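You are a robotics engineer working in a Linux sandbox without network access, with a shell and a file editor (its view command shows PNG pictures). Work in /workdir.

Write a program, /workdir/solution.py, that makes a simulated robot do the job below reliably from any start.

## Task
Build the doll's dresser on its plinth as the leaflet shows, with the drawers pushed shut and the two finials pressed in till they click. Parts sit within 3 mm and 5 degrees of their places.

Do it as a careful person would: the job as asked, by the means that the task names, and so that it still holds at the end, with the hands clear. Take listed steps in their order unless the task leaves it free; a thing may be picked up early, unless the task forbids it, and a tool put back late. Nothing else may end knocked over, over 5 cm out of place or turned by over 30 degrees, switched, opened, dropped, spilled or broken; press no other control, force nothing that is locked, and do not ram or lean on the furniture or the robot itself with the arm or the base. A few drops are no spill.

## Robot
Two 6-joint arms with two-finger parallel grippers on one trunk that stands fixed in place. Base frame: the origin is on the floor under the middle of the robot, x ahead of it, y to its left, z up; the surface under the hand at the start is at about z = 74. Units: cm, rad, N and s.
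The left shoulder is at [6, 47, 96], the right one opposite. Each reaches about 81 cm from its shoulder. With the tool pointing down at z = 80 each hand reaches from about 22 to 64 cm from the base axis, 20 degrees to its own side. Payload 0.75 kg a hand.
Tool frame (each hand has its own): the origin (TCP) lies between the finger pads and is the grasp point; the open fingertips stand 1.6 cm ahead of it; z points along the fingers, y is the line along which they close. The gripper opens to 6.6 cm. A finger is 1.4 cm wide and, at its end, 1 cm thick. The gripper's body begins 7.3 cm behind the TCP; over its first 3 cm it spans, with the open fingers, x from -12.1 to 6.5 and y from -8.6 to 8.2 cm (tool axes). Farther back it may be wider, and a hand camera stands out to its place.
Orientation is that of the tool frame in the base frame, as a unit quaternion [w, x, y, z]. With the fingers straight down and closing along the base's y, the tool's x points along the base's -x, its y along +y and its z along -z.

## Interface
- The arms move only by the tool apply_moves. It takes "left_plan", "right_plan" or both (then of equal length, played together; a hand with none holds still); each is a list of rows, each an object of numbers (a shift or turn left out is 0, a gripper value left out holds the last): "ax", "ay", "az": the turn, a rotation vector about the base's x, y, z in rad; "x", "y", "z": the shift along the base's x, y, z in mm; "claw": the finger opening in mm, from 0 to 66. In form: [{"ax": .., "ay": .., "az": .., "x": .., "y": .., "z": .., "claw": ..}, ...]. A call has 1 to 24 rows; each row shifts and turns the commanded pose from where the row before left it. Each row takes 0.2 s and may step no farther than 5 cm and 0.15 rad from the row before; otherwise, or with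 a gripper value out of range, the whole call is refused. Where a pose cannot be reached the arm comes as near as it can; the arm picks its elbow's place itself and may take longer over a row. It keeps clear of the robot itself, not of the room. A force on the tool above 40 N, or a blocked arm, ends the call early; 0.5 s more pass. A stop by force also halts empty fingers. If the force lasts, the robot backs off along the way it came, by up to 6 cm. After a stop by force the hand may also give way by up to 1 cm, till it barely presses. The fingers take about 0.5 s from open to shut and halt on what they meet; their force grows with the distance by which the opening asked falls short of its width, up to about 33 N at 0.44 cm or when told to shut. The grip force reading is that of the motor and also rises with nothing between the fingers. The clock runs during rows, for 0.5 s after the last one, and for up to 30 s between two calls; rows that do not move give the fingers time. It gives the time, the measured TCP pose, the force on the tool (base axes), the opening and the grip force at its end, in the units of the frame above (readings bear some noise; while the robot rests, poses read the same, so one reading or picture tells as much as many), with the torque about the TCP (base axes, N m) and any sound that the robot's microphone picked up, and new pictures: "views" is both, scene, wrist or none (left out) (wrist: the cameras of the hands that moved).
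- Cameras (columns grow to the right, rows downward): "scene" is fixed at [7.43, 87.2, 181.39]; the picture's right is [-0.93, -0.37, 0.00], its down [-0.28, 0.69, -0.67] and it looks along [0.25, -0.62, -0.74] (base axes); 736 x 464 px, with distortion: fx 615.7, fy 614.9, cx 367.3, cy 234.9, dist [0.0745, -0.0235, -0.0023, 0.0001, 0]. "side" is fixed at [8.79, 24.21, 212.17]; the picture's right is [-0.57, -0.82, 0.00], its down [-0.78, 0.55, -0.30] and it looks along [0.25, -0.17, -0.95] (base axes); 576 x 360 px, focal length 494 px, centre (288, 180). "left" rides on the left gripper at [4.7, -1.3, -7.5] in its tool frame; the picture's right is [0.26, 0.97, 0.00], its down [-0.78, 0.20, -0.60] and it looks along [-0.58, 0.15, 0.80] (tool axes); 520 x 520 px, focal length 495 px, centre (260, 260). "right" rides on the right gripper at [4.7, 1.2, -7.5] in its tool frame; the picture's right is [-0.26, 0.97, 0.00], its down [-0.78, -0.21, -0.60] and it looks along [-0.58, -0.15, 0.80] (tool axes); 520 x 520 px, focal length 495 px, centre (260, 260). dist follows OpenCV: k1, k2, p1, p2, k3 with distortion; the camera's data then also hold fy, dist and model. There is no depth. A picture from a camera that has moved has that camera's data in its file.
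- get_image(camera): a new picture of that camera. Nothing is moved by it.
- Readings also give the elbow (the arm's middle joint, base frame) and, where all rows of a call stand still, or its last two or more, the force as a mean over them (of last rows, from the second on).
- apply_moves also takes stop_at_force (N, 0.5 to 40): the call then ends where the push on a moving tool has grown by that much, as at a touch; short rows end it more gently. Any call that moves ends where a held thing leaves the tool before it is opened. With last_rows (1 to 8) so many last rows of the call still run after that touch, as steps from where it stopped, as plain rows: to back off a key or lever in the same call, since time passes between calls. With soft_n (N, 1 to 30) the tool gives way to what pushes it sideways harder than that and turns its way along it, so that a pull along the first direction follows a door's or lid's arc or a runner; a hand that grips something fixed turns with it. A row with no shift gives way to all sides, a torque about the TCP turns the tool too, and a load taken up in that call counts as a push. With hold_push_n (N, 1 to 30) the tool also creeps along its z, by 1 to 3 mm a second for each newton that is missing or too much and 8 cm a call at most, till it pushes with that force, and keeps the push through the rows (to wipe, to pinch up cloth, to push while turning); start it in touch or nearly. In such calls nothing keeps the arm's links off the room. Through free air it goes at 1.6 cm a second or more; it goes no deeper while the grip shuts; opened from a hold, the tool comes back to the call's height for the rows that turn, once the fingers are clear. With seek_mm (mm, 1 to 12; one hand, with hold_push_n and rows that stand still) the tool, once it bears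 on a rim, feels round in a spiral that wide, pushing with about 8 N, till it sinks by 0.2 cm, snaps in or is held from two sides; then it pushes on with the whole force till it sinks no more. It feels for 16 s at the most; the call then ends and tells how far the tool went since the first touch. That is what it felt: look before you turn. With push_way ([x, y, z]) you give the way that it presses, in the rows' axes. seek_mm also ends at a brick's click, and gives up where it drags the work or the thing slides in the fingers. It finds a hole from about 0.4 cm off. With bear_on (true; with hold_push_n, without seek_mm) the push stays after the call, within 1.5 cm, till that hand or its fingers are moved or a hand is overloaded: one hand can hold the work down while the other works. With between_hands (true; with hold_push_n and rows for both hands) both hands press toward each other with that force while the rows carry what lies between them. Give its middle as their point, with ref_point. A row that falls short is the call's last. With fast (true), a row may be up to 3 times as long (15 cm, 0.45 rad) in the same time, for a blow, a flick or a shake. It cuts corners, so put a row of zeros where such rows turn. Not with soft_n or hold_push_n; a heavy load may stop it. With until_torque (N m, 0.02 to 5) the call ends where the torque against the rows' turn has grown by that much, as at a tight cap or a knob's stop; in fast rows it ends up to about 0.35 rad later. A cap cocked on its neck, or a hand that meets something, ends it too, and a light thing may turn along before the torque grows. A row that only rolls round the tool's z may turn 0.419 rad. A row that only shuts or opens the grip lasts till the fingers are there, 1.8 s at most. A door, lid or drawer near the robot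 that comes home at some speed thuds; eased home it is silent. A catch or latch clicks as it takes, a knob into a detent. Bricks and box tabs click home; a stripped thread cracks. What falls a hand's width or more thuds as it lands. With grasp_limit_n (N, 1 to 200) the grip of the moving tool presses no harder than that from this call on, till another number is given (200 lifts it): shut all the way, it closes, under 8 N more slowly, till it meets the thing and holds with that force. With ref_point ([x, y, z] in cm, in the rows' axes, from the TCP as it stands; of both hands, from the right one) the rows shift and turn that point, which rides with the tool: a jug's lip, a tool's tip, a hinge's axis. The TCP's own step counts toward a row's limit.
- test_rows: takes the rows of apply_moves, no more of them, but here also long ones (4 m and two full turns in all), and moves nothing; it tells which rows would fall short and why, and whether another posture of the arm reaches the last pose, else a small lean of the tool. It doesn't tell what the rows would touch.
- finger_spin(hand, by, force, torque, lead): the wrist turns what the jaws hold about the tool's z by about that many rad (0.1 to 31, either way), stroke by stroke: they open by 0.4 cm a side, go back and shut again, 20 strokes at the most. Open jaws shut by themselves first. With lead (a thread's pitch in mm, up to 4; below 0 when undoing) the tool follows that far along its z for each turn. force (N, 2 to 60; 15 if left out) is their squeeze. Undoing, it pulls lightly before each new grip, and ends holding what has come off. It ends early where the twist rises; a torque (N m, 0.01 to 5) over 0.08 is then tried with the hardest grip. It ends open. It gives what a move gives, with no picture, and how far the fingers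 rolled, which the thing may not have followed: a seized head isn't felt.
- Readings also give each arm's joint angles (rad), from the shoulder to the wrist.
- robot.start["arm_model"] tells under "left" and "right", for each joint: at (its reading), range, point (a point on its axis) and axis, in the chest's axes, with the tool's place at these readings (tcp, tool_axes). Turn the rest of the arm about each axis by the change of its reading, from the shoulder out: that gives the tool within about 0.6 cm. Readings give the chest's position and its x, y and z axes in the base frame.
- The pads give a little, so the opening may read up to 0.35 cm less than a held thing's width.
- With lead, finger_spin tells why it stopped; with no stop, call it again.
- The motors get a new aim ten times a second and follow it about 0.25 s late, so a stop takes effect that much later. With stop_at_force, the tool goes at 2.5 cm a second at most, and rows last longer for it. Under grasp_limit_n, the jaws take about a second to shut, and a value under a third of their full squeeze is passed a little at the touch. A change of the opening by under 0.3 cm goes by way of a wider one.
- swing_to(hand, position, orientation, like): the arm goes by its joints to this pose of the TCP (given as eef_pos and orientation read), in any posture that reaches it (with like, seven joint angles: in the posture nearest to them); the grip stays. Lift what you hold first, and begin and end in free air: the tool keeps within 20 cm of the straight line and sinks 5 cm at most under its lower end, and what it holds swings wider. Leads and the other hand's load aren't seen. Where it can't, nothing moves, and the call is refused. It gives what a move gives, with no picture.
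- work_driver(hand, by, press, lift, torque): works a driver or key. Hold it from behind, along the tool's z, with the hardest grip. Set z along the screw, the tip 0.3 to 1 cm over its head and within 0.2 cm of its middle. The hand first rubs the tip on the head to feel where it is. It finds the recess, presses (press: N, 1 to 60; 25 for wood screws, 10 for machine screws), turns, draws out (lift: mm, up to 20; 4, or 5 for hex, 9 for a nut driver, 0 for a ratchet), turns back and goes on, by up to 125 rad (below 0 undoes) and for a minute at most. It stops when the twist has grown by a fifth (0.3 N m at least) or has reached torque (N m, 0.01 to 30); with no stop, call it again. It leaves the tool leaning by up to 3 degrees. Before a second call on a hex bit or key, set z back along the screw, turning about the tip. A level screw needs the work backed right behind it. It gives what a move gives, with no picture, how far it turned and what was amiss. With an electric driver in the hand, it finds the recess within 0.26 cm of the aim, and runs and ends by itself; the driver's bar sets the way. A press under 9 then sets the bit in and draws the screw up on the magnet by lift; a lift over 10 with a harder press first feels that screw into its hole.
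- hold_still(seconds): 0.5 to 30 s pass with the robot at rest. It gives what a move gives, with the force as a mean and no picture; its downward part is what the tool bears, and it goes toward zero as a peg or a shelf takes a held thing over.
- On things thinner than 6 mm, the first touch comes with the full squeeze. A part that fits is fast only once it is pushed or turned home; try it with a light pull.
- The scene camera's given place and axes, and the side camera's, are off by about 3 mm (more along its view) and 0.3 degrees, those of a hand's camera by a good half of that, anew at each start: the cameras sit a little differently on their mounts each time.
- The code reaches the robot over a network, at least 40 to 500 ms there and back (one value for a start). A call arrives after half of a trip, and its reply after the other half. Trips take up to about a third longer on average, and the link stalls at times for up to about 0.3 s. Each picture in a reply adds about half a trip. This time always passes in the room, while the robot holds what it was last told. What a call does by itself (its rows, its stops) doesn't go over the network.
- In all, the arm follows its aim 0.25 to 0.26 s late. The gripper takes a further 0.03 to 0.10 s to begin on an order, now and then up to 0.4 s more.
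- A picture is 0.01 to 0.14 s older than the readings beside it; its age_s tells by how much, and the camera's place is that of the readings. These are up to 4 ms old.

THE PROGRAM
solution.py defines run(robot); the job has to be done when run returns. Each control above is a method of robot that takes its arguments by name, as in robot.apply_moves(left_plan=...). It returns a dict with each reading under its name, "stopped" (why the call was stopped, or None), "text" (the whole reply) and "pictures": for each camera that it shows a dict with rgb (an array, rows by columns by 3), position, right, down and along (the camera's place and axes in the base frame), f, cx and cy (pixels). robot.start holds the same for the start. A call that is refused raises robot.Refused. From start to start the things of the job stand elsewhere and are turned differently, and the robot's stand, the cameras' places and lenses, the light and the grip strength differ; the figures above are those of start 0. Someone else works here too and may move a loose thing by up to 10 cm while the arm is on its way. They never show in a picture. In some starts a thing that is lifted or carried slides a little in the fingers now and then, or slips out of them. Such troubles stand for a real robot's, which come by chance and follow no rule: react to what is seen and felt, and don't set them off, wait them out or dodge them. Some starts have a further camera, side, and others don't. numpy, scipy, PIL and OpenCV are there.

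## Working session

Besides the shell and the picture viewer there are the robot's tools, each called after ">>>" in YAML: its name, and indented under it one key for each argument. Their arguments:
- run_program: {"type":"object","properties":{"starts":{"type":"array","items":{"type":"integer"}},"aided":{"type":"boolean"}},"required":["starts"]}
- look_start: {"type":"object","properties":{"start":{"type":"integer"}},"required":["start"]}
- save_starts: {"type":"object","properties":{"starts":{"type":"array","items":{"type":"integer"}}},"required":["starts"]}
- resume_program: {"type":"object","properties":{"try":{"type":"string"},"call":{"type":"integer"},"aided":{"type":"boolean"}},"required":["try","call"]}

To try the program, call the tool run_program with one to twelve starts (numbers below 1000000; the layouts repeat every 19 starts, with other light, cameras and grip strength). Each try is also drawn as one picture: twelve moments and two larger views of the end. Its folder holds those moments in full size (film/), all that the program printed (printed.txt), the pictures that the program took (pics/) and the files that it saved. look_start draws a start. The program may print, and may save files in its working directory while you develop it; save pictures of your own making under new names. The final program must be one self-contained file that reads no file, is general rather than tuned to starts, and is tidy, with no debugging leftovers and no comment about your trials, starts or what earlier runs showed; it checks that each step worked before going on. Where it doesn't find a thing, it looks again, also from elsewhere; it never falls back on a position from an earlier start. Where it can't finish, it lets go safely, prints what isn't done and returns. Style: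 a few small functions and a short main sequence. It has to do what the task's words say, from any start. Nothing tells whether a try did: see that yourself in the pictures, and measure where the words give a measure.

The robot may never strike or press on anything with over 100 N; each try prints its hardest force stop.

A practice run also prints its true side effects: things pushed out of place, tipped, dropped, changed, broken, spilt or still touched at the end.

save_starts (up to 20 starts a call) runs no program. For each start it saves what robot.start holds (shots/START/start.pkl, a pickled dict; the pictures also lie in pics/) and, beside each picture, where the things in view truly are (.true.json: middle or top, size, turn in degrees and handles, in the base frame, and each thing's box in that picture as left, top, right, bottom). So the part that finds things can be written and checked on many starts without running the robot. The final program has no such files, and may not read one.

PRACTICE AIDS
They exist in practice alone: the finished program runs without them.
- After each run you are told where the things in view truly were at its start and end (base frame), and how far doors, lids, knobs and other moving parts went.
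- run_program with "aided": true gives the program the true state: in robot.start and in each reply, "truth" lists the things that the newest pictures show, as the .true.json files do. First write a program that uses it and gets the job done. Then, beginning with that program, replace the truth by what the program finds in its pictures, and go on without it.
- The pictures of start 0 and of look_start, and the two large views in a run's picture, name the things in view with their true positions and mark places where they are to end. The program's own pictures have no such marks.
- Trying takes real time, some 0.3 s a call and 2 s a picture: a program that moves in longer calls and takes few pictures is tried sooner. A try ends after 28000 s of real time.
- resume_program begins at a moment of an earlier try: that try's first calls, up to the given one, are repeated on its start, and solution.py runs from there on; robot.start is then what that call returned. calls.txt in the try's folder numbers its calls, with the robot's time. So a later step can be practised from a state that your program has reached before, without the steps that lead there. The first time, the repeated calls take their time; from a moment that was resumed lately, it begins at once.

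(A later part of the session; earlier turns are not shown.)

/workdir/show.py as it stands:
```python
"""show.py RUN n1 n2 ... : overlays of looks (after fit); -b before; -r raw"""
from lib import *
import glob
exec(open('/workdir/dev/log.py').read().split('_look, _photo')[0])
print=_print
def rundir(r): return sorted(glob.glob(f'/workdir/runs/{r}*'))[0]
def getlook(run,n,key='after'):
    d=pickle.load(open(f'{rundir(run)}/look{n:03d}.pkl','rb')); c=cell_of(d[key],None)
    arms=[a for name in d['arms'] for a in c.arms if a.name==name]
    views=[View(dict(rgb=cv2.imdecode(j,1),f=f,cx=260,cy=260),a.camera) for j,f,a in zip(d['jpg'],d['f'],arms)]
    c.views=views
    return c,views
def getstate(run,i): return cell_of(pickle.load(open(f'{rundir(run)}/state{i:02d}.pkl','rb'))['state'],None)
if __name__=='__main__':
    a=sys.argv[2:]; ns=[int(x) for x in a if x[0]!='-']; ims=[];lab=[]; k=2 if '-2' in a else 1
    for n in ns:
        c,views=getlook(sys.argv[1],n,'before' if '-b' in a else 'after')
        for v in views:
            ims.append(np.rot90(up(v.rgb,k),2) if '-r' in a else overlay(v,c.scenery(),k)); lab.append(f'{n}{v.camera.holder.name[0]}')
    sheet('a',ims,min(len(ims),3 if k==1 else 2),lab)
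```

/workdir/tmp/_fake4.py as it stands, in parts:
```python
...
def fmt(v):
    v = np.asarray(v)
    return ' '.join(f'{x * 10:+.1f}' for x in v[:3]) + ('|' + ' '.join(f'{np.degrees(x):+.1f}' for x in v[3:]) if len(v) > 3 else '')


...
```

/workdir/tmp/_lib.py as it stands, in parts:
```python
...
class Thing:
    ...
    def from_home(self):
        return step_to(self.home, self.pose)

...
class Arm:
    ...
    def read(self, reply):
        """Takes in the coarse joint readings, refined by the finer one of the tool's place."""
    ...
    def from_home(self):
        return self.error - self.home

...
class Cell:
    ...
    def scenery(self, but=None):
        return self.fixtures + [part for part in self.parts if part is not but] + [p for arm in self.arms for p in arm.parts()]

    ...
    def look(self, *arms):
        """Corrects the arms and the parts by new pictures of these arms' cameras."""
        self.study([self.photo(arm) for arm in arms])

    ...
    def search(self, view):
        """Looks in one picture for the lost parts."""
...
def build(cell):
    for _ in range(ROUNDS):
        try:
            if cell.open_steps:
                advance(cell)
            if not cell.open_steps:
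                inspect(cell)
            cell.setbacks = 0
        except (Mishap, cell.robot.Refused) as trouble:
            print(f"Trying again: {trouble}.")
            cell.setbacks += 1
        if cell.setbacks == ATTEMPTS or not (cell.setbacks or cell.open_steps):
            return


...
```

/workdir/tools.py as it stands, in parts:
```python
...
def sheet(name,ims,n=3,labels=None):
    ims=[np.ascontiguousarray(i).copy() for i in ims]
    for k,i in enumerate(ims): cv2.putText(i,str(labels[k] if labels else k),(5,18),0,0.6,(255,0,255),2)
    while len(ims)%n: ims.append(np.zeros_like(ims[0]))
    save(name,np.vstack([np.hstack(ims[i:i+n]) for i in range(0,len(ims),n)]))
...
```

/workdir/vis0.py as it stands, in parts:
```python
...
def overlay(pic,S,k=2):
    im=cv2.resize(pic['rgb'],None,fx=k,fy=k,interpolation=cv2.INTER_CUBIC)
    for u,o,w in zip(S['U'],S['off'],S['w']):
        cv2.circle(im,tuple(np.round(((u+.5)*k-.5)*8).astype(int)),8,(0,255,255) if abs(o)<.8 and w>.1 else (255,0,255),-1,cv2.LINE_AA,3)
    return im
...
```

```bash
cd /workdir && tail -n +130 runs/012_start22/calls.txt | head -8 | cut -c1-300; ls runs/012_start22 | grep -v look; for s in 19 20 21 24 28 34 35 37; do echo "-- $s"; awk '/=== STEP/{st=$5" "$6" "$7} /PRINT|REFOUND|!!/{print st": "$0}' runs/012_start$s/log.txt | sed -E 's/ +/ /g; s/Trying again: //; s/; the commanded.*//' | cut -c1-165 | uniq -f5 | head -14; done
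```

```text
130 287.0 s apply_moves
131 287.2 s get_image
132 287.6 s get_image
133 290.4 s apply_moves
134 291.9 s apply_moves
135 293.6 s apply_moves
136 295.2 s apply_moves
137 296.4 s apply_moves
calls.txt
film
film.png
log.txt
moves.pkl
pics
printed.txt
solution.py
state00.pkl
state01.pkl
state02.pkl
state03.pkl
-- 19
7 red drawer: [308 639s] PRINT the red drawer is not where it was.
7 red drawer: [329 695s] PRINT the red drawer is not to be seen in the left hand.
12 plate shelf: [543 1191s] REFOUND rack side 25/140 -> 105/142 by +2.1 -0.3 +0.7|-0.1 +4.1 +0.9 true-est +1.0 +0.4 -0.1 yaw 0 tilt 5
12 plate shelf: [543 1191s] REFOUND rack side 12/51 -> 33/50 by +2.2 +0.1 +0.4|+0.1 +4.9 +0.3 true-est +0.4 +0.0 +0.4 yaw 0 tilt 4
13 plate shelf: [597 1336s] REFOUND rack side 19/34 -> 24/30 by +2.7 -0.3 +0.2|+0.1 +5.0 -0.4 true-est +0.2 +0.0 +0.7 yaw 0 tilt 5
13 plate shelf: [600 1340s] REFOUND rack side 28/53 -> 41/50 by -1.0 +0.5 +0.5|-0.3 -0.8 -0.5 true-est -0.6 +1.0 -0.5 yaw 0 tilt 3
13 plate shelf: [607 1350s] REFOUND rack side 21/37 -> 26/39 by -0.2 +0.4 -0.0|-0.8 +0.1 -0.6 true-est -0.7 -0.4 +0.1 yaw -1 tilt 2
13 plate shelf: [613 1361s] REFOUND rack side 13/44 -> 26/30 by +1.8 -1.0 +0.4|-0.9 +3.6 -0.0 true-est -0.5 +1.1 -0.4 yaw 0 tilt 4
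13 plate shelf: [613 1361s] REFOUND rack side 18/38 -> 29/34 by +3.2 -0.2 +0.8|+0.3 +5.7 -0.4 true-est +0.6 -0.8 +0.3 yaw 0 tilt 5
13 plate shelf: [616 1366s] REFOUND rack side 16/48 -> 35/46 by -1.5 +0.2 -0.9|-0.2 -1.7 -0.4 true-est -1.0 -0.6 +1.9 yaw 0 tilt 3
13 plate shelf: [623 1380s] REFOUND rack side 12/52 -> 29/35 by +3.1 -1.8 +1.2|+1.5 +5.0 -0.2 true-est -0.5 +0.4 -0.3 yaw 0 tilt 5
13 plate shelf: [623 1380s] REFOUND rack side 30/51 -> 40/53 by +0.5 -0.2 +0.6|+0.5 +0.9 -0.2 true-est +0.7 -1.3 +2.3 yaw 0 tilt 3
13 plate shelf: [626 1385s] REFOUND rack side 24/47 -> 37/47 by -0.4 +0.2 +0.3|+0.7 -0.8 -0.3 true-est -1.2 -0.2 +0.4 yaw 0 tilt 3
13 plate shelf: [626 1385s] REFOUND rack side 15/49 -> 40/57 by -1.2 -1.6 -0.1|+2.2 -0.1 -0.5 true-est -2.5 -0.8 +3.2 yaw -1 tilt 3
-- 20
3 drawer shelf: [109 222s] REFOUND drawer shelf 117/332 -> 278/337 by -2.5 -0.2 +4.0|-0.0 +3.3 +0.2 true-est -0.3 +0.4 -0.3 yaw 0 tilt 5
7 red drawer: [318 671s] REFOUND cupboard side 4/6 -> 20/21 by +0.6 -0.1 +0.9|+0.1 +1.3 +0.0 true-est -0.3 +0.2 -1.0 yaw 0 tilt 0
7 red drawer: [337 710s] REFOUND red drawer 17/32 -> 64/70 by -0.6 +0.1 +0.8|+0.2 +0.9 -0.2 true-est +0.4 -0.1 -1.3 yaw 0 tilt 0
12 plate shelf: [521 1095s] REFOUND rack side 24/145 -> 108/142 by +2.2 +1.2 +1.1|-0.4 +4.7 +1.0 true-est +0.7 -0.1 -0.2 yaw 0 tilt 6
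12 plate shelf: [521 1095s] REFOUND rack side 19/49 -> 33/50 by +2.5 +0.3 +0.5|+0.3 +4.9 +0.6 true-est +0.3 -0.3 +0.3 yaw 0 tilt 5
13 plate shelf: [574 1233s] REFOUND rack side 19/24 -> 23/26 by -0.4 +0.1 +0.0|-0.1 +0.2 -0.6 true-est +0.5 +0.2 -0.1 yaw 0 tilt 0
15 finial : [629 1344s] PRINT the finial is not where it was.
15 finial : [683 1509s] PRINT no finial is to be seen.
15 finial : [714 1601s] PRINT Not done: finial, finial.
-- 21
10 rack side: [376 804s] PRINT the rack side is not to be seen in the left hand.
10 rack side: [380 820s] !! apply_moves None ['heard: thud'] 
10 rack side: [414 914s] PRINT the rack side is not to be seen in the left hand.
10 rack side: [439 993s] REFOUND rack side 87/144 -> 100/153 by +0.5 +0.1 -0.7|+0.1 -4.1 -0.1 true-est +2.6 -0.3 -2.3 yaw 0 tilt 11
10 rack side: [439 993s] PRINT the rack side has shifted in the fingers.
11 rack side: [515 1197s] PRINT no rack side is to be seen.
11 rack side: [598 1419s] PRINT Not done: rack side, plate shelf, plate shelf, cornice, finial, finial.
-- 24
6 red drawer: [229 442s] !! apply_moves stopped in row 7 (left hand): the held thing left the tool
6 red drawer: [229 442s] PRINT the left arm stopped: stopped in row 7 (left hand): the held thing left the tool
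6 red drawer: [241 474s] PRINT the fingers do not get round the red drawer.
6 red drawer: [249 499s] PRINT the red drawer is not where it was.
6 red drawer: [269 562s] !! apply_moves stopped in row 7 (left hand): the force on the tool passed its limit at 40 N (the readings are from after the stop)
6 red drawer: [269 562s] PRINT the left arm stopped: stopped in row 7 (left hand): the force on the tool passed its limit at 40 N (the readings are from after the st
6 red drawer: [270 563s] !! swing_to None ['stops so far: 1, the hardest at 40 N'] 
6 red drawer: [271 566s] !! apply_moves None ['stops so far: 1, the hardest at 40 N'] 
6 red drawer: [273 566s] REFOUND red drawer 139/227 -> 216/237 by +3.0 +0.1 +1.6|-0.9 -0.6 -0.4 true-est +1.5 -2.6 -5.1 yaw 0 tilt 2
6 red drawer: [274 570s] !! apply_moves None ['stops so far: 1, the hardest at 40 N'] 
6 red drawer: [285 597s] PRINT Not done: red drawer, red drawer, blue drawer, blue drawer, rack side, rack side, plate shelf, plate shelf, cornice, finial, finial.
-- 28
3 drawer shelf: [106 214s] REFOUND cupboard side 48/81 -> 63/79 by +0.5 -0.2 +0.0|-0.1 +0.3 -0.2 true-est -0.4 +0.1 -0.3 yaw 0 tilt 1
6 red drawer: [234 447s] REFOUND cupboard side 19/25 -> 25/31 by -0.0 -0.0 +0.2|+0.0 -0.1 +0.1 true-est +0.4 +0.0 -0.3 yaw 0 tilt 0
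7 red drawer: [272 526s] REFOUND red drawer 98/173 -> 106/129 by -0.2 +0.1 +0.3|-0.5 -0.4 -0.3 true-est +0.2 -0.3 +0.4 yaw 0 tilt 0
12 plate shelf: [486 994s] REFOUND rack side 14/75 -> 51/80 by +2.9 +0.1 +0.5|-0.8 +4.5 -0.0 true-est +0.2 +0.2 +0.5 yaw 0 tilt 5
13 plate shelf: [516 1067s] PRINT the plate shelf is not to be seen in the left hand.
13 plate shelf: [576 1165s] REFOUND rack side 7/76 -> 68/86 by +3.8 +0.2 +0.8|-0.1 +5.2 -0.8 true-est -0.1 -0.5 +0.1 yaw 0 tilt 5
13 plate shelf: [584 1176s] REFOUND rack side 1/42 -> 32/35 by +3.5 -0.3 +1.2|-0.2 +5.8 -0.0 true-est -0.5 +0.3 -0.2 yaw 0 tilt 5
13 plate shelf: [584 1176s] REFOUND rack side 7/78 -> 70/93 by +4.7 +0.9 +1.9|-0.2 +7.2 -0.5 true-est +0.1 -1.1 -0.9 yaw 0 tilt 7
13 plate shelf: [587 1180s] REFOUND rack side 6/49 -> 43/46 by -3.0 -1.3 -0.1|+0.5 -1.9 -0.4 true-est -0.8 +1.7 +0.8 yaw -1 tilt 4
13 plate shelf: [591 1186s] REFOUND rack side 33/83 -> 66/85 by +1.2 -0.9 +0.2|+1.0 +2.4 -0.1 true-est -0.2 +0.3 -0.1 yaw 0 tilt 3
14 cornice : [619 1243s] PRINT the cornice is not to be seen in the right hand.
15 finial : [685 1398s] PRINT the finial is not where it was.
15 finial : [725 1527s] !! apply_moves None ['heard: snap'] 
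15 finial : [727 1527s] PRINT the finial is not to be seen in the right hand.
-- 34
4 worktop : [202 474s] REFOUND worktop 563/1086 -> 729/1122 by -0.0 -0.0 +0.6|+0.2 +1.1 +0.5 true-est +0.6 +0.2 +1.7 yaw -9 tilt 5
4 worktop : [222 538s] !! apply_moves stopped in row 19 (left hand): the arm was blocked
4 worktop : [222 538s] PRINT the left arm stopped: stopped in row 19 (left hand): the arm was blocked
4 worktop : [225 544s] !! apply_moves None ['stops so far: 1'] 
4 worktop : [228 561s] !! swing_to None ['stops so far: 1'] 
4 worktop : [229 566s] !! apply_moves None ['stops so far: 1'] 
4 worktop : [256 644s] !! apply_moves stopped in row 17 (left hand): the held thing left the tool
4 worktop : [256 644s] PRINT the left arm stopped: stopped in row 17 (left hand): the held thing left the tool
3 drawer shelf: [257 646s] !! swing_to None ['stops so far: 1'] 
3 drawer shelf: [258 648s] !! apply_moves None ['stops so far: 1'] 
3 drawer shelf: [292 803s] PRINT no cupboard side is to be seen.
0 cupboard side: [293 808s] !! apply_moves None ['stops so far: 1'] 
0 cupboard side: [318 913s] PRINT no cupboard side is to be seen.
0 cupboard side: [319 918s] !! apply_moves None ['stops so far: 1'] 
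-- 35
0 cupboard side: [21 56s] REFOUND cupboard side 97/157 -> 103/158 by -0.1 -0.5 -0.4|+0.9 -0.8 +1.2 true-est +0.2 -0.8 +0.5 yaw 0 tilt 0
0 cupboard side: [40 85s] REFOUND cupboard side 76/128 -> 82/132 by -0.5 +0.0 +0.1|-0.0 -1.3 +0.2 true-est +0.2 -1.6 -0.5 yaw 5 tilt 1
0 cupboard side: [43 95s] PRINT the left arm cannot go straight there.
1 cupboard side: [130 277s] PRINT the cupboard side is not to be seen in the left hand.
2 cupboard side: [187 381s] REFOUND cupboard side 64/112 -> 85/111 by -1.0 +1.3 -0.2|-0.3 -2.1 -0.5 true-est +0.1 +0.5 +0.3 yaw 0 tilt 0
3 drawer shelf: [207 414s] PRINT the fingers do not get round the drawer shelf.
7 red drawer: [435 852s] PRINT the red drawer is not to be seen in the left hand.
7 red drawer: [438 876s] !! apply_moves None ['heard: thud, thud'] 
7 red drawer: [462 961s] PRINT no red drawer is to be seen.
7 red drawer: [518 1160s] PRINT Not done: red drawer, blue drawer, blue drawer, rack side, rack side, plate shelf, plate shelf, cornice, finial, finial.
-- 37
3 drawer shelf: [132 245s] REFOUND cupboard side 48/107 -> 69/96 by +1.1 -1.0 -0.6|+2.1 -0.6 -0.2 true-est -0.6 -0.8 +0.3 yaw 0 tilt 4
3 drawer shelf: [142 262s] REFOUND drawer shelf 107/196 -> 107/129 by -1.3 +1.1 -4.1|+1.7 +0.1 -1.0 true-est +1.1 +0.9 -0.2 yaw 1 tilt 3
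3 drawer shelf: [142 262s] REFOUND cupboard side 40/79 -> 51/73 by -0.0 -0.4 -0.3|+0.9 +0.3 -0.2 true-est +1.1 -1.6 +1.3 yaw 0 tilt 5
3 drawer shelf: [145 270s] REFOUND cupboard side 29/60 -> 45/55 by +0.5 -1.7 -0.0|+1.5 +0.8 +0.2 true-est +0.6 -0.0 -0.2 yaw 0 tilt 3
3 drawer shelf: [145 270s] REFOUND cupboard side 39/74 -> 53/66 by +1.4 -2.0 -0.5|+1.5 -0.8 -0.3 true-est +0.1 -0.5 +0.9 yaw 0 tilt 4
3 drawer shelf: [150 279s] REFOUND drawer shelf 108/193 -> 116/131 by -1.1 +1.3 -4.8|+0.1 +0.9 +0.0 true-est -0.2 -0.7 +0.2 yaw 1 tilt 2
3 drawer shelf: [150 279s] REFOUND cupboard side 34/78 -> 31/41 by -0.0 -0.0 +0.0|+0.0 -0.0 +0.0 true-est -0.1 -0.0 -0.0 yaw 0 tilt 1
3 drawer shelf: [153 287s] REFOUND cupboard side 32/62 -> 41/64 by -0.0 -0.6 -0.4|+1.3 +0.5 -0.2 true-est +1.6 -2.6 +2.1 yaw 0 tilt 6
3 drawer shelf: [169 312s] PRINT the cupboard side is not in its place.
3 drawer shelf: [312 629s] PRINT the cupboard side is not where it was.
0 cupboard side: [338 713s] PRINT no cupboard side is to be seen.
0 cupboard side: [368 803s] PRINT Not done: cupboard side, drawer shelf, worktop, back panel, red drawer, red drawer, blue drawer, blue drawer, rack side, rack side,
```

```bash
cd /workdir && for s in 19 21 28 35 24; do echo "-- $s"; grep -B9 -E 'PRINT.*(not to be seen in|held thing left|shifted in)' runs/012_start$s/log.txt | grep -E 'take|changed|PRINT|open|fit_in|lay_down|hand_over' | sed -E 's/ +/ /g; s/Trying again: //; s/; the commanded.*//; s/miss.*open/open/; s/changed [^t]*//; s/^\[([0-9]+) [0-9]+s\]/\1/' | cut -c1-135; done
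```

```text
-- 19
322 l move +6.8 +0.7 -1.3 open 5.38/32.7 
323 l move -0.5 -0.6 +0.4 open 5.38/33.0 
324 l move +9.5 +0.1 +0.4 open 5.38/33.0 
326 red drawer 246/327 togo 4.10 off -41.0 -0.4 +1.1|-0.3 -0.2 +0.1 true-est +0.4 +0.4 -0.4 yaw 0 tilt 0
327 l move +23.0 +0.4 -0.2 open 5.38/32.7 
329 red drawer 25/91 togo 1.95 off -19.5 -0.1 +3.0|-0.1 -0.3 +0.1 true-est -0.1 +0.1 -1.3 yaw 0 tilt 0
329 MISHAP in fit_in the red drawer is not to be seen in the left hand
329 PRINT the red drawer is not to be seen in the left hand.
-- 21
365 rack side 71/102 at [-16.64 27. 5.1 ] [ 0.2 0. -0.1] true-est +0.4 +0.0 +0.0 yaw 0 tilt 0
366 l move +15.7 -0.2 -14.1 open 1.61/0.0 
367 l move +1.3 +0.1 +2.0 open 1.61/0.1 
368 l move +11.2 -0.5 -9.3 open 1.61/0.1 
370 l move +0.0 -0.0 +33.0 open 0.6/26.8 
370 fit_in rack side to [ 0.8 -6.2 13.4]
376 rack side 44/108 togo 2.52 off -1.5 -4.5 +25.2|+0.0 -1.0 -0.8 true-est +0.8 +0.6 -0.1 yaw -1 tilt 0
376 MISHAP in fit_in the rack side is not to be seen in the left hand
376 PRINT the rack side is not to be seen in the left hand.
407 rack side 46/60 at [-16.66 31.52 5.1 ] [-0.2 -0.3 0.1] true-est +0.6 -0.2 -0.0 yaw 0 tilt 0
408 l move -14.4 -0.2 -17.6 open 1.58/0.0 
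409 l move -9.5 +0.7 -11.4 open 1.58/0.0 
411 l move +0.0 +0.0 +33.0 open 0.55/27.1 
411 hand_over 
414 rack side 18/40 at [-14.29 -4.36 10.69] [-10.8 29.6 85.7] true-est +0.9 +0.6 +2.1 yaw 85 tilt 30
414 MISHAP in hand_over the rack side is not to be seen in the left hand
414 PRINT the rack side is not to be seen in the left hand.
427 r move -9.6 +17.3 -7.5 open 1.56/0.0 
428 r move -6.0 +12.5 -6.1 open 1.56/0.0 
431 l move -9.7 +3.2 +6.3 open 1.55/0.0 
432 l move -18.7 +6.1 +12.0 open 1.55/0.0 
432 fit_in rack side to [ 0.8 -6.2 13.4]
439 rack side 87/144 togo 1.61 off +3.8 +0.4 +15.7|-1.9 +7.6 +0.4 true-est +2.1 -0.4 -1.6 yaw 0 tilt 11
439 MISHAP in fit_in the rack side has shifted in the fingers
439 PRINT the rack side has shifted in the fingers.
-- 28
508 l move +5.1 -11.6 -14.7 open 3.39/0.0 
509 l move +1.0 +0.6 -1.8 open 3.39/0.1 
510 l move +1.9 +0.2 +1.1 open 3.39/0.1 
511 l move +0.5 -8.4 -11.5 open 3.39/0.0 
513 l move -0.0 -0.0 +27.3 open 2.33/20.5 
513 hand_over 
516 plate shelf 10/15 at [-9.23 1.58 12.49] [-16.6 52.9 12.8] true-est +1.3 +0.2 +0.1 yaw 18 tilt 55
516 MISHAP in hand_over the plate shelf is not to be seen in the left hand
516 PRINT the plate shelf is not to be seen in the left hand.
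611 r move -5.3 +14.2 -16.9 open 4.71/0.2 
612 r move +0.9 +9.5 -11.6 open 4.71/0.1 
614 r move -0.0 -0.0 +27.0 open 3.61/20.6 
614 fit_in cornice to [ 0.8 0. 17.9]
619 cornice 133/425 togo 2.40 off -0.9 +1.1 +22.8|+1.1 +1.0 -1.2 true-est -1.6 +1.4 +6.2 yaw 0 tilt 18
619 MISHAP in fit_in the cornice is not to be seen in the right hand
619 PRINT the cornice is not to be seen in the right hand.
722 finial 13/28 togo 2.12 off -1.0 -1.1 +21.2|+0.3 -1.8 +0.3 true-est +1.4 +0.1 -0.8 yaw -61 tilt 1
723 r move +1.3 +1.2 -8.4 open 1.28/20.7 
724 r move -0.9 -2.2 -4.7 open 1.28/20.6 
725 r move +0.5 -0.2 -8.7 open 1.28/20.6 push 1.5
727 finial 12/31 togo 0.32 off -0.3 -0.1 +3.2|+0.4 -0.5 -0.4 true-est +1.3 -0.9 -1.8 yaw -62 tilt 3
727 MISHAP in fit_in the finial is not to be seen in the right hand
727 PRINT the finial is not to be seen in the right hand.
735 finial 0/0 togo 1.64 off -0.8 +0.7 +16.4|+0.1 +0.3 -0.4 true-est +2.8 -0.5 +5.9 yaw -62 tilt 2
735 fit_in finial to [ 0.8 -4. 19.1]
739 finial 13/27 togo 2.52 off -0.3 +0.4 +25.2|+0.5 -0.5 -0.1 true-est +1.7 -0.5 -0.5 yaw -62 tilt 2
739 MISHAP in fit_in the finial has shifted in the fingers
739 PRINT the finial has shifted in the fingers.
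-- 35
123 cupboard side 67/119 togo 2.07 off +1.6 -3.5 +20.7|-0.4 -1.2 -0.4 true-est -1.7 -2.2 +0.3 yaw 0 tilt 1
124 l move -0.9 +3.2 -7.9 open 0.57/24.3 
125 l move -1.2 -0.9 -0.6 open 0.57/23.9 
126 l move +0.2 +0.9 -1.0 open 0.57/24.3 
127 l move +0.8 -0.9 +2.1 open 0.57/23.7 
128 l move -0.1 -0.8 -6.7 open 0.57/23.3 push 1.5
130 cupboard side 47/107 togo 0.70 off +0.7 +1.0 +7.0|-0.0 +0.1 +0.3 true-est -0.6 -1.6 +1.0 yaw 1 tilt 2
130 MISHAP in fit_in the cupboard side is not to be seen in the left hand
130 PRINT the cupboard side is not to be seen in the left hand.
428 red drawer 261/319 at [-9.73 30.25 1.53] [0. 0.2 3. ] true-est -0.7 -0.5 -0.3 yaw 3 tilt 0
429 l move +1.8 +2.3 -25.8 open 6.63/0.1 
430 l move +1.0 -0.5 -15.2 open 6.63/0.1 
432 l move -0.0 +0.0 +35.1 open 5.4/23.6 
432 lay_down [-17. 3. 1.53] [[0.9, -0.5, 0.0], [0.5, 0.9, 0.0], [0.0, 0.0, 1.0]]
435 red drawer 150/474 at [-17.04 2.49 4.29] [-1.5 3.4 29.5] true-est +1.4 +3.1 -3.9 yaw 30 tilt 0
435 MISHAP in lay_down the red drawer is not to be seen in the left hand
435 PRINT the red drawer is not to be seen in the left hand.
-- 24
223 red drawer 119/195 at [-8.36 3.71 1.53] [ 0.1 0.2 -13.5] true-est -3.4 +0.9 -0.3 yaw -13 tilt 0
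224 l move +10.4 -5.9 -16.2 open 6.63/0.1 
225 l move +3.9 -0.7 -16.0 open 6.63/0.1 
227 l move -0.0 -0.0 +35.2 open 5.39/32.9 
227 fit_in red drawer to [-0.95 -3.1 2.93]
229 MISHAP in fit_in the left arm stopped: stopped in row 7 (left hand): the held thing left the tool
229 PRINT the left arm stopped: stopped in row 7 (left hand): the held thing left the tool
```

```bash
cd /workdir && cat > tmp/multi.py <<'E'
"""multi.py [-r] run:call ...   (call numbers of looks; run = start number of batch B)"""
import sys,re; sys.path.insert(0,'/workdir')
from show import *
ims=[];lab=[]; k=2 if '-2' in sys.argv else 1
for a in [x for x in sys.argv[1:] if x[0]!='-']:
    run,call=a.split(':'); which=call.lstrip('0123456789'); call=call.rstrip('lr')
    n=int(re.search(rf'\[{call} \d+s\]  look(\d+)',open(rundir(run)+'/log.txt').read()).group(1))
    c,views=getlook(run,n)
    for v in views:
        if which and v.camera.holder.name[0]!=which: continue
        ims.append(np.rot90(up(v.rgb,k),2) if '-r' in sys.argv else overlay(v,c.scenery(),k)); lab.append(f'{run[-2:]}:{n}{v.camera.holder.name[0]}')
sheet('a',ims,min(len(ims),3 if k==1 else 2),lab)
E
python3 tmp/multi.py 012_start21:376 012_start21:414 012_start19:329 012_start35:130 012_start35:435 012_start28:516
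```

```text
(no output)
```

View /workdir/tmp/a.png

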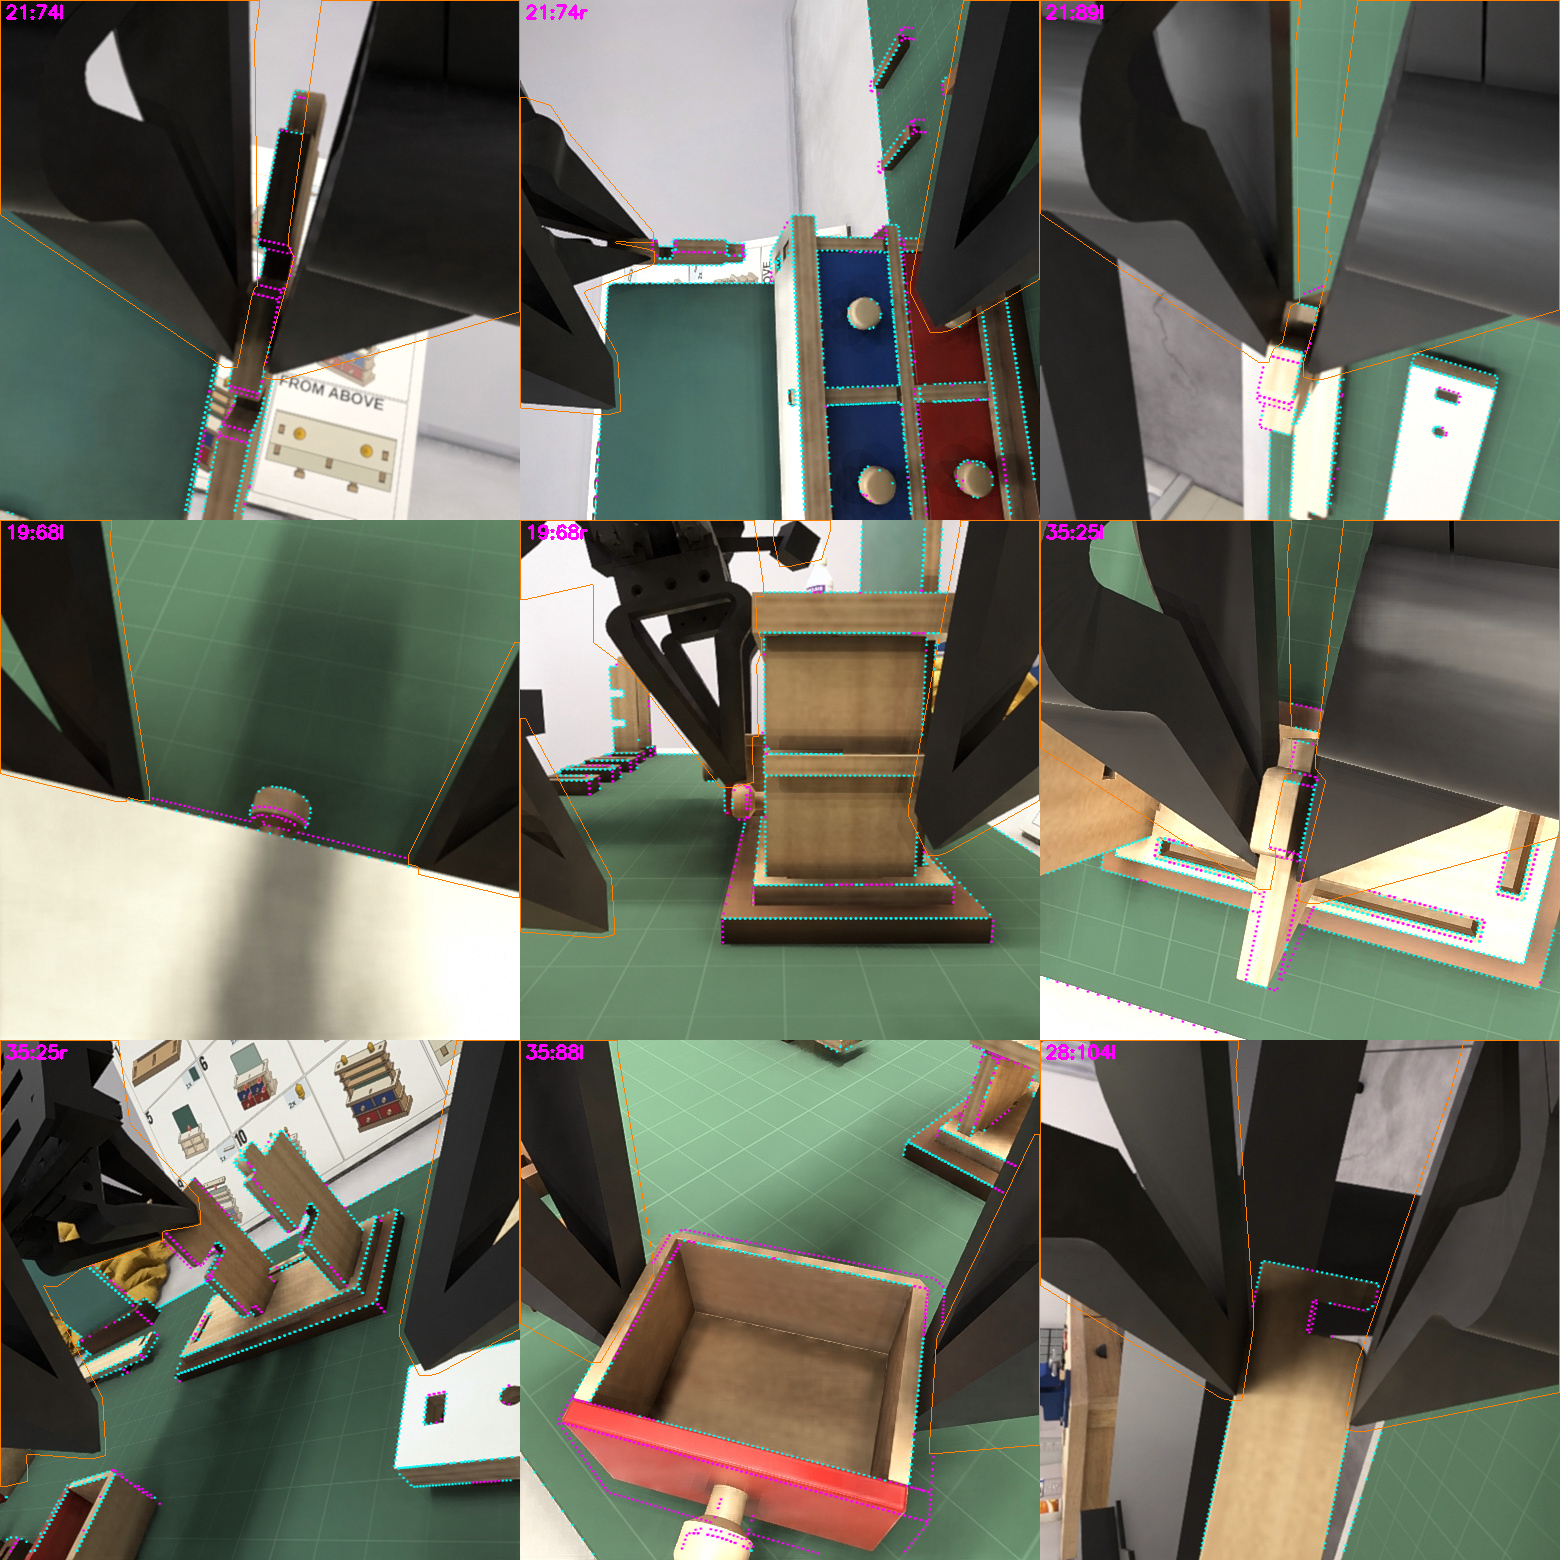

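```bash
cd /workdir && python3 tmp/multi.py 012_start28:619 012_start25:105 012_start21:439 012_start28:722 012_start20:629; cat > tmp/t34.py <<'E'
import sys,re; sys.path.insert(0,'/workdir')
from show import *
for s in (19,20,21,22,23,24,25,26,28,34,35,37):
    c=getstate(f'012_start{s}',1)
    print(s,*[f'{a.name[0]} cam {fmt(a.camera.from_home())} err {np.degrees(a.error[:6]).round(1)} {a.error[6:].round(1)}' for a in c.arms],sep='   ')
E
python3 tmp/t34.py; grep -B12 'look.*' runs/012_start28/log.txt | awk '/STEP 14/{f=1} f' | head -16 | cut -c1-170
```

```text
19   l cam -1.2 +1.4 -0.4|+0.0 -0.0 -0.1 err [-0.9 -0.  -0.1  3.8  1.2 -2.9] [ 0.4  0.5 -0.1]   r cam +0.4 -2.4 +1.1|+0.1 +0.0 +0.0 err [-0.   0.   0.3  0.3 -1.6 -0.1] [-0.5 -0.2 -0.4]
20   l cam -0.1 +0.2 +0.9|-0.0 +0.0 +0.0 err [-0.6 -0.1  0.2  0.5  0.9 -1.9] [0.5 0.2 0.1]   r cam -0.3 -2.0 +0.3|+0.0 +0.0 +0.1 err [ 0.6  0.3 -0.  -1.6 -1.  -0.1] [0.2 0.3 0.1]
21   l cam +0.8 +1.0 -0.9|+0.0 +0.0 -0.1 err [ 0.4  0.3 -0.2 -2.2 -1.6  1.4] [-0.6 -0.2 -0.2]   r cam +1.3 -0.9 +1.6|+0.1 +0.0 -0.0 err [-0.4  0.6 -0.2  0.3  1.2  0.5] [ 0.2  0.1 -0.3]
22   l cam +1.4 -1.4 -2.6|+0.0 +0.0 +0.0 err [-2.1  0.  -0.6  7.  -1.3  1.9] [-0.6  0.1  0.7]   r cam -2.5 -0.4 +2.5|+0.0 -0.0 -0.1 err [-0.4  0.2  0.1  0.   2.1 -3. ] [ 0.5 -0.4  0.4]
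23   l cam -0.8 +0.5 +1.7|+0.0 +0.0 -0.0 err [ 0.5 -0.2  0.2 -0.7 -1.5 -0.7] [-0.7  0.7 -0.2]   r cam +0.7 +1.2 -0.6|-0.0 -0.0 -0.0 err [ 0.3  0.2 -0.5 -1.1 -0.1  1.9] [-0.8  0.5 -0.7]
24   l cam -1.9 +1.5 +1.6|+0.0 -0.0 -0.1 err [-0.2  0.4 -0.3  0.1  2.9 -1.2] [ 0.9 -0.4 -0.1]   r cam +2.0 +1.8 -2.8|-0.0 +0.0 +0.0 err [ 0.   0.3 -0.3 -1.   1.8  0.2] [ 0.2 -0.2 -0.2]
25   l cam +0.2 +1.9 -0.5|-0.0 +0.0 -0.0 err [-0.9 -0.1 -0.1  2.3 -1.3 -0.7] [-0.8  0.1 -0.5]   r cam -1.2 +0.4 -0.0|+0.0 -0.0 +0.0 err [-0.2  0.4 -0.2  1.   1.9 -4.2] [ 0.3 -0.1 -0.2]
26   l cam -2.1 +0.6 +1.0|-0.0 -0.0 -0.0 err [ 0.1  0.4 -0.7 -1.4  1.3 -1. ] [ 0.1  0.1 -0.4]   r cam +0.7 +1.2 +2.1|-0.1 +0.0 +0.1 err [-0.2 -0.  -0.4  0.7  0.8 -2. ] [ 0.5 -0.1 -0.5]
28   l cam +0.9 -0.0 +0.2|-0.0 +0.0 +0.0 err [-0.8 -0.2  0.1  1.8  2.9 -3.9] [0.9 0.7 0.4]   r cam -3.2 +0.1 +4.1|+0.0 -0.0 -0.0 err [ 0.2  0.1  0.3 -0.5  0.   3.6] [0.3 0.6 0.3]
34   l cam -1.4 +0.4 +3.0|+0.1 +0.0 -0.2 err [ 0.4  0.5 -0.3 -1.8  1.8  4.2] [ 0.7 -0.1 -0.5]   r cam -1.3 +1.8 +1.1|-0.0 +0.0 +0.0 err [-0.5  0.9 -0.3 -0.6  1.8  3.8] [ 0.5  0.1 -0.4]
35   l cam -0.4 -0.1 +1.1|+0.0 +0.0 +0.0 err [-0.2 -0.5  0.2 -0.4  0.  -2.6] [ 0.2  0.5 -0.1]   r cam +0.4 -0.1 +1.6|+0.0 +0.0 -0.1 err [-1.5 -0.1 -0.3  4.8 -0.3 -1.5] [ 0.3 -0.1 -0.3]
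37   l cam -2.8 +1.1 +3.0|+0.0 -0.0 -0.1 err [ 0.8  0.4 -0.1 -2.7  1.8  4.6] [ 0.5 -0.7  0.1]   r cam +1.5 -0.1 -0.7|+0.0 +0.0 -0.0 err [-0.1  0.  -0.1 -1.9  1.4 -2.1] [ 0.2 -0.2 -0.1]
[606 1203s] === STEP 14 cornice
[606 1203s] take cornice at [-11.  -18.2   1.3] right w3.7 at [0.  0.  0.2] z[ 0.    0.67 -0.74] cam[0.  0.7 0.7]
[610 1223s]  look127 r +4.8 -1.9 +1.5|-0.3 -0.8 -0.8 all 217/266
[610 1223s]      cornice 211/247 at [-10.87 -18.19   1.29] [ 0.1 -0.3 -0.2] changed +1.3 +0.1 -0.1|+0.1 -0.3 -0.2 true-est -1.3 -0.1 +0.1 yaw 0 tilt 0
[611 1226s]        r move -5.3 +14.2 -16.9 miss -0.8 +0.6 +0.4|+0.1 +0.2 +0.1 F [-6.3, -4.8, 4.2] open 4.71/0.2 
[612 1228s]        r move +0.9 +9.5 -11.6 miss -0.5 +0.3 -0.1|+0.2 +0.3 -0.0 F [-5.4, -4.2, 4.9] open 4.71/0.1 
[614 1233s]        r move -0.0 -0.0 +27.0 miss +1.0 +0.5 +1.0|+0.2 +0.0 -0.2 F [7.3, 4.3, -6.0] open 3.61/20.6 
[614 1233s] fit_in cornice to [ 0.8  0.  17.9]
[619 1243s]  look128 l -1.9 +1.2 -4.4|+0.7 +0.7 -0.1 r -0.5 -0.9 +1.0|+0.3 +0.3 +0.0 all 647/1178 MISSED cornice 133/425 MISSED rack side 6/49
[619 1243s]      cornice 133/425 togo 2.40 off -0.9 +1.1 +22.8|+1.1 +1.0 -1.2 changed -3.1 +0.5 +3.9|-0.5 +0.3 +1.5 true-est -1.6 +1.4 +6.2 yaw 0 tilt 18
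[619 1243s]         mate worktop [0.  0.  8.9] 98/102 off +1.4 -0.3 +0.5|-0.8 +0.8 +0.1 true-est +0.6 +0.3 -0.5 yaw 0 tilt 1
[619 1243s]         mate plate shelf [ 0.8   0.   12.15] 71/97 off -2.4 -0.0 -0.8|-0.3 -0.7 +0.3 true-est +1.4 +2.0 +0.3 yaw 1 tilt 2
[619 1243s]    MISHAP in fit_in the cornice is not to be seen in the right hand
[619 1243s] PRINT Trying again: the cornice is not to be seen in the right hand.
[619 1243s] recover 
[621 1243s]  look129 l -0.7 -0.2 +0.4|+0.0 +0.0 +0.0 r +0.0 +0.2 -0.0|+0.0 -0.1 +0.0 all 615/1169 MISSED cornice 123/412 MISSED rack side 7/48 MISSED plate shelf 31/102
```

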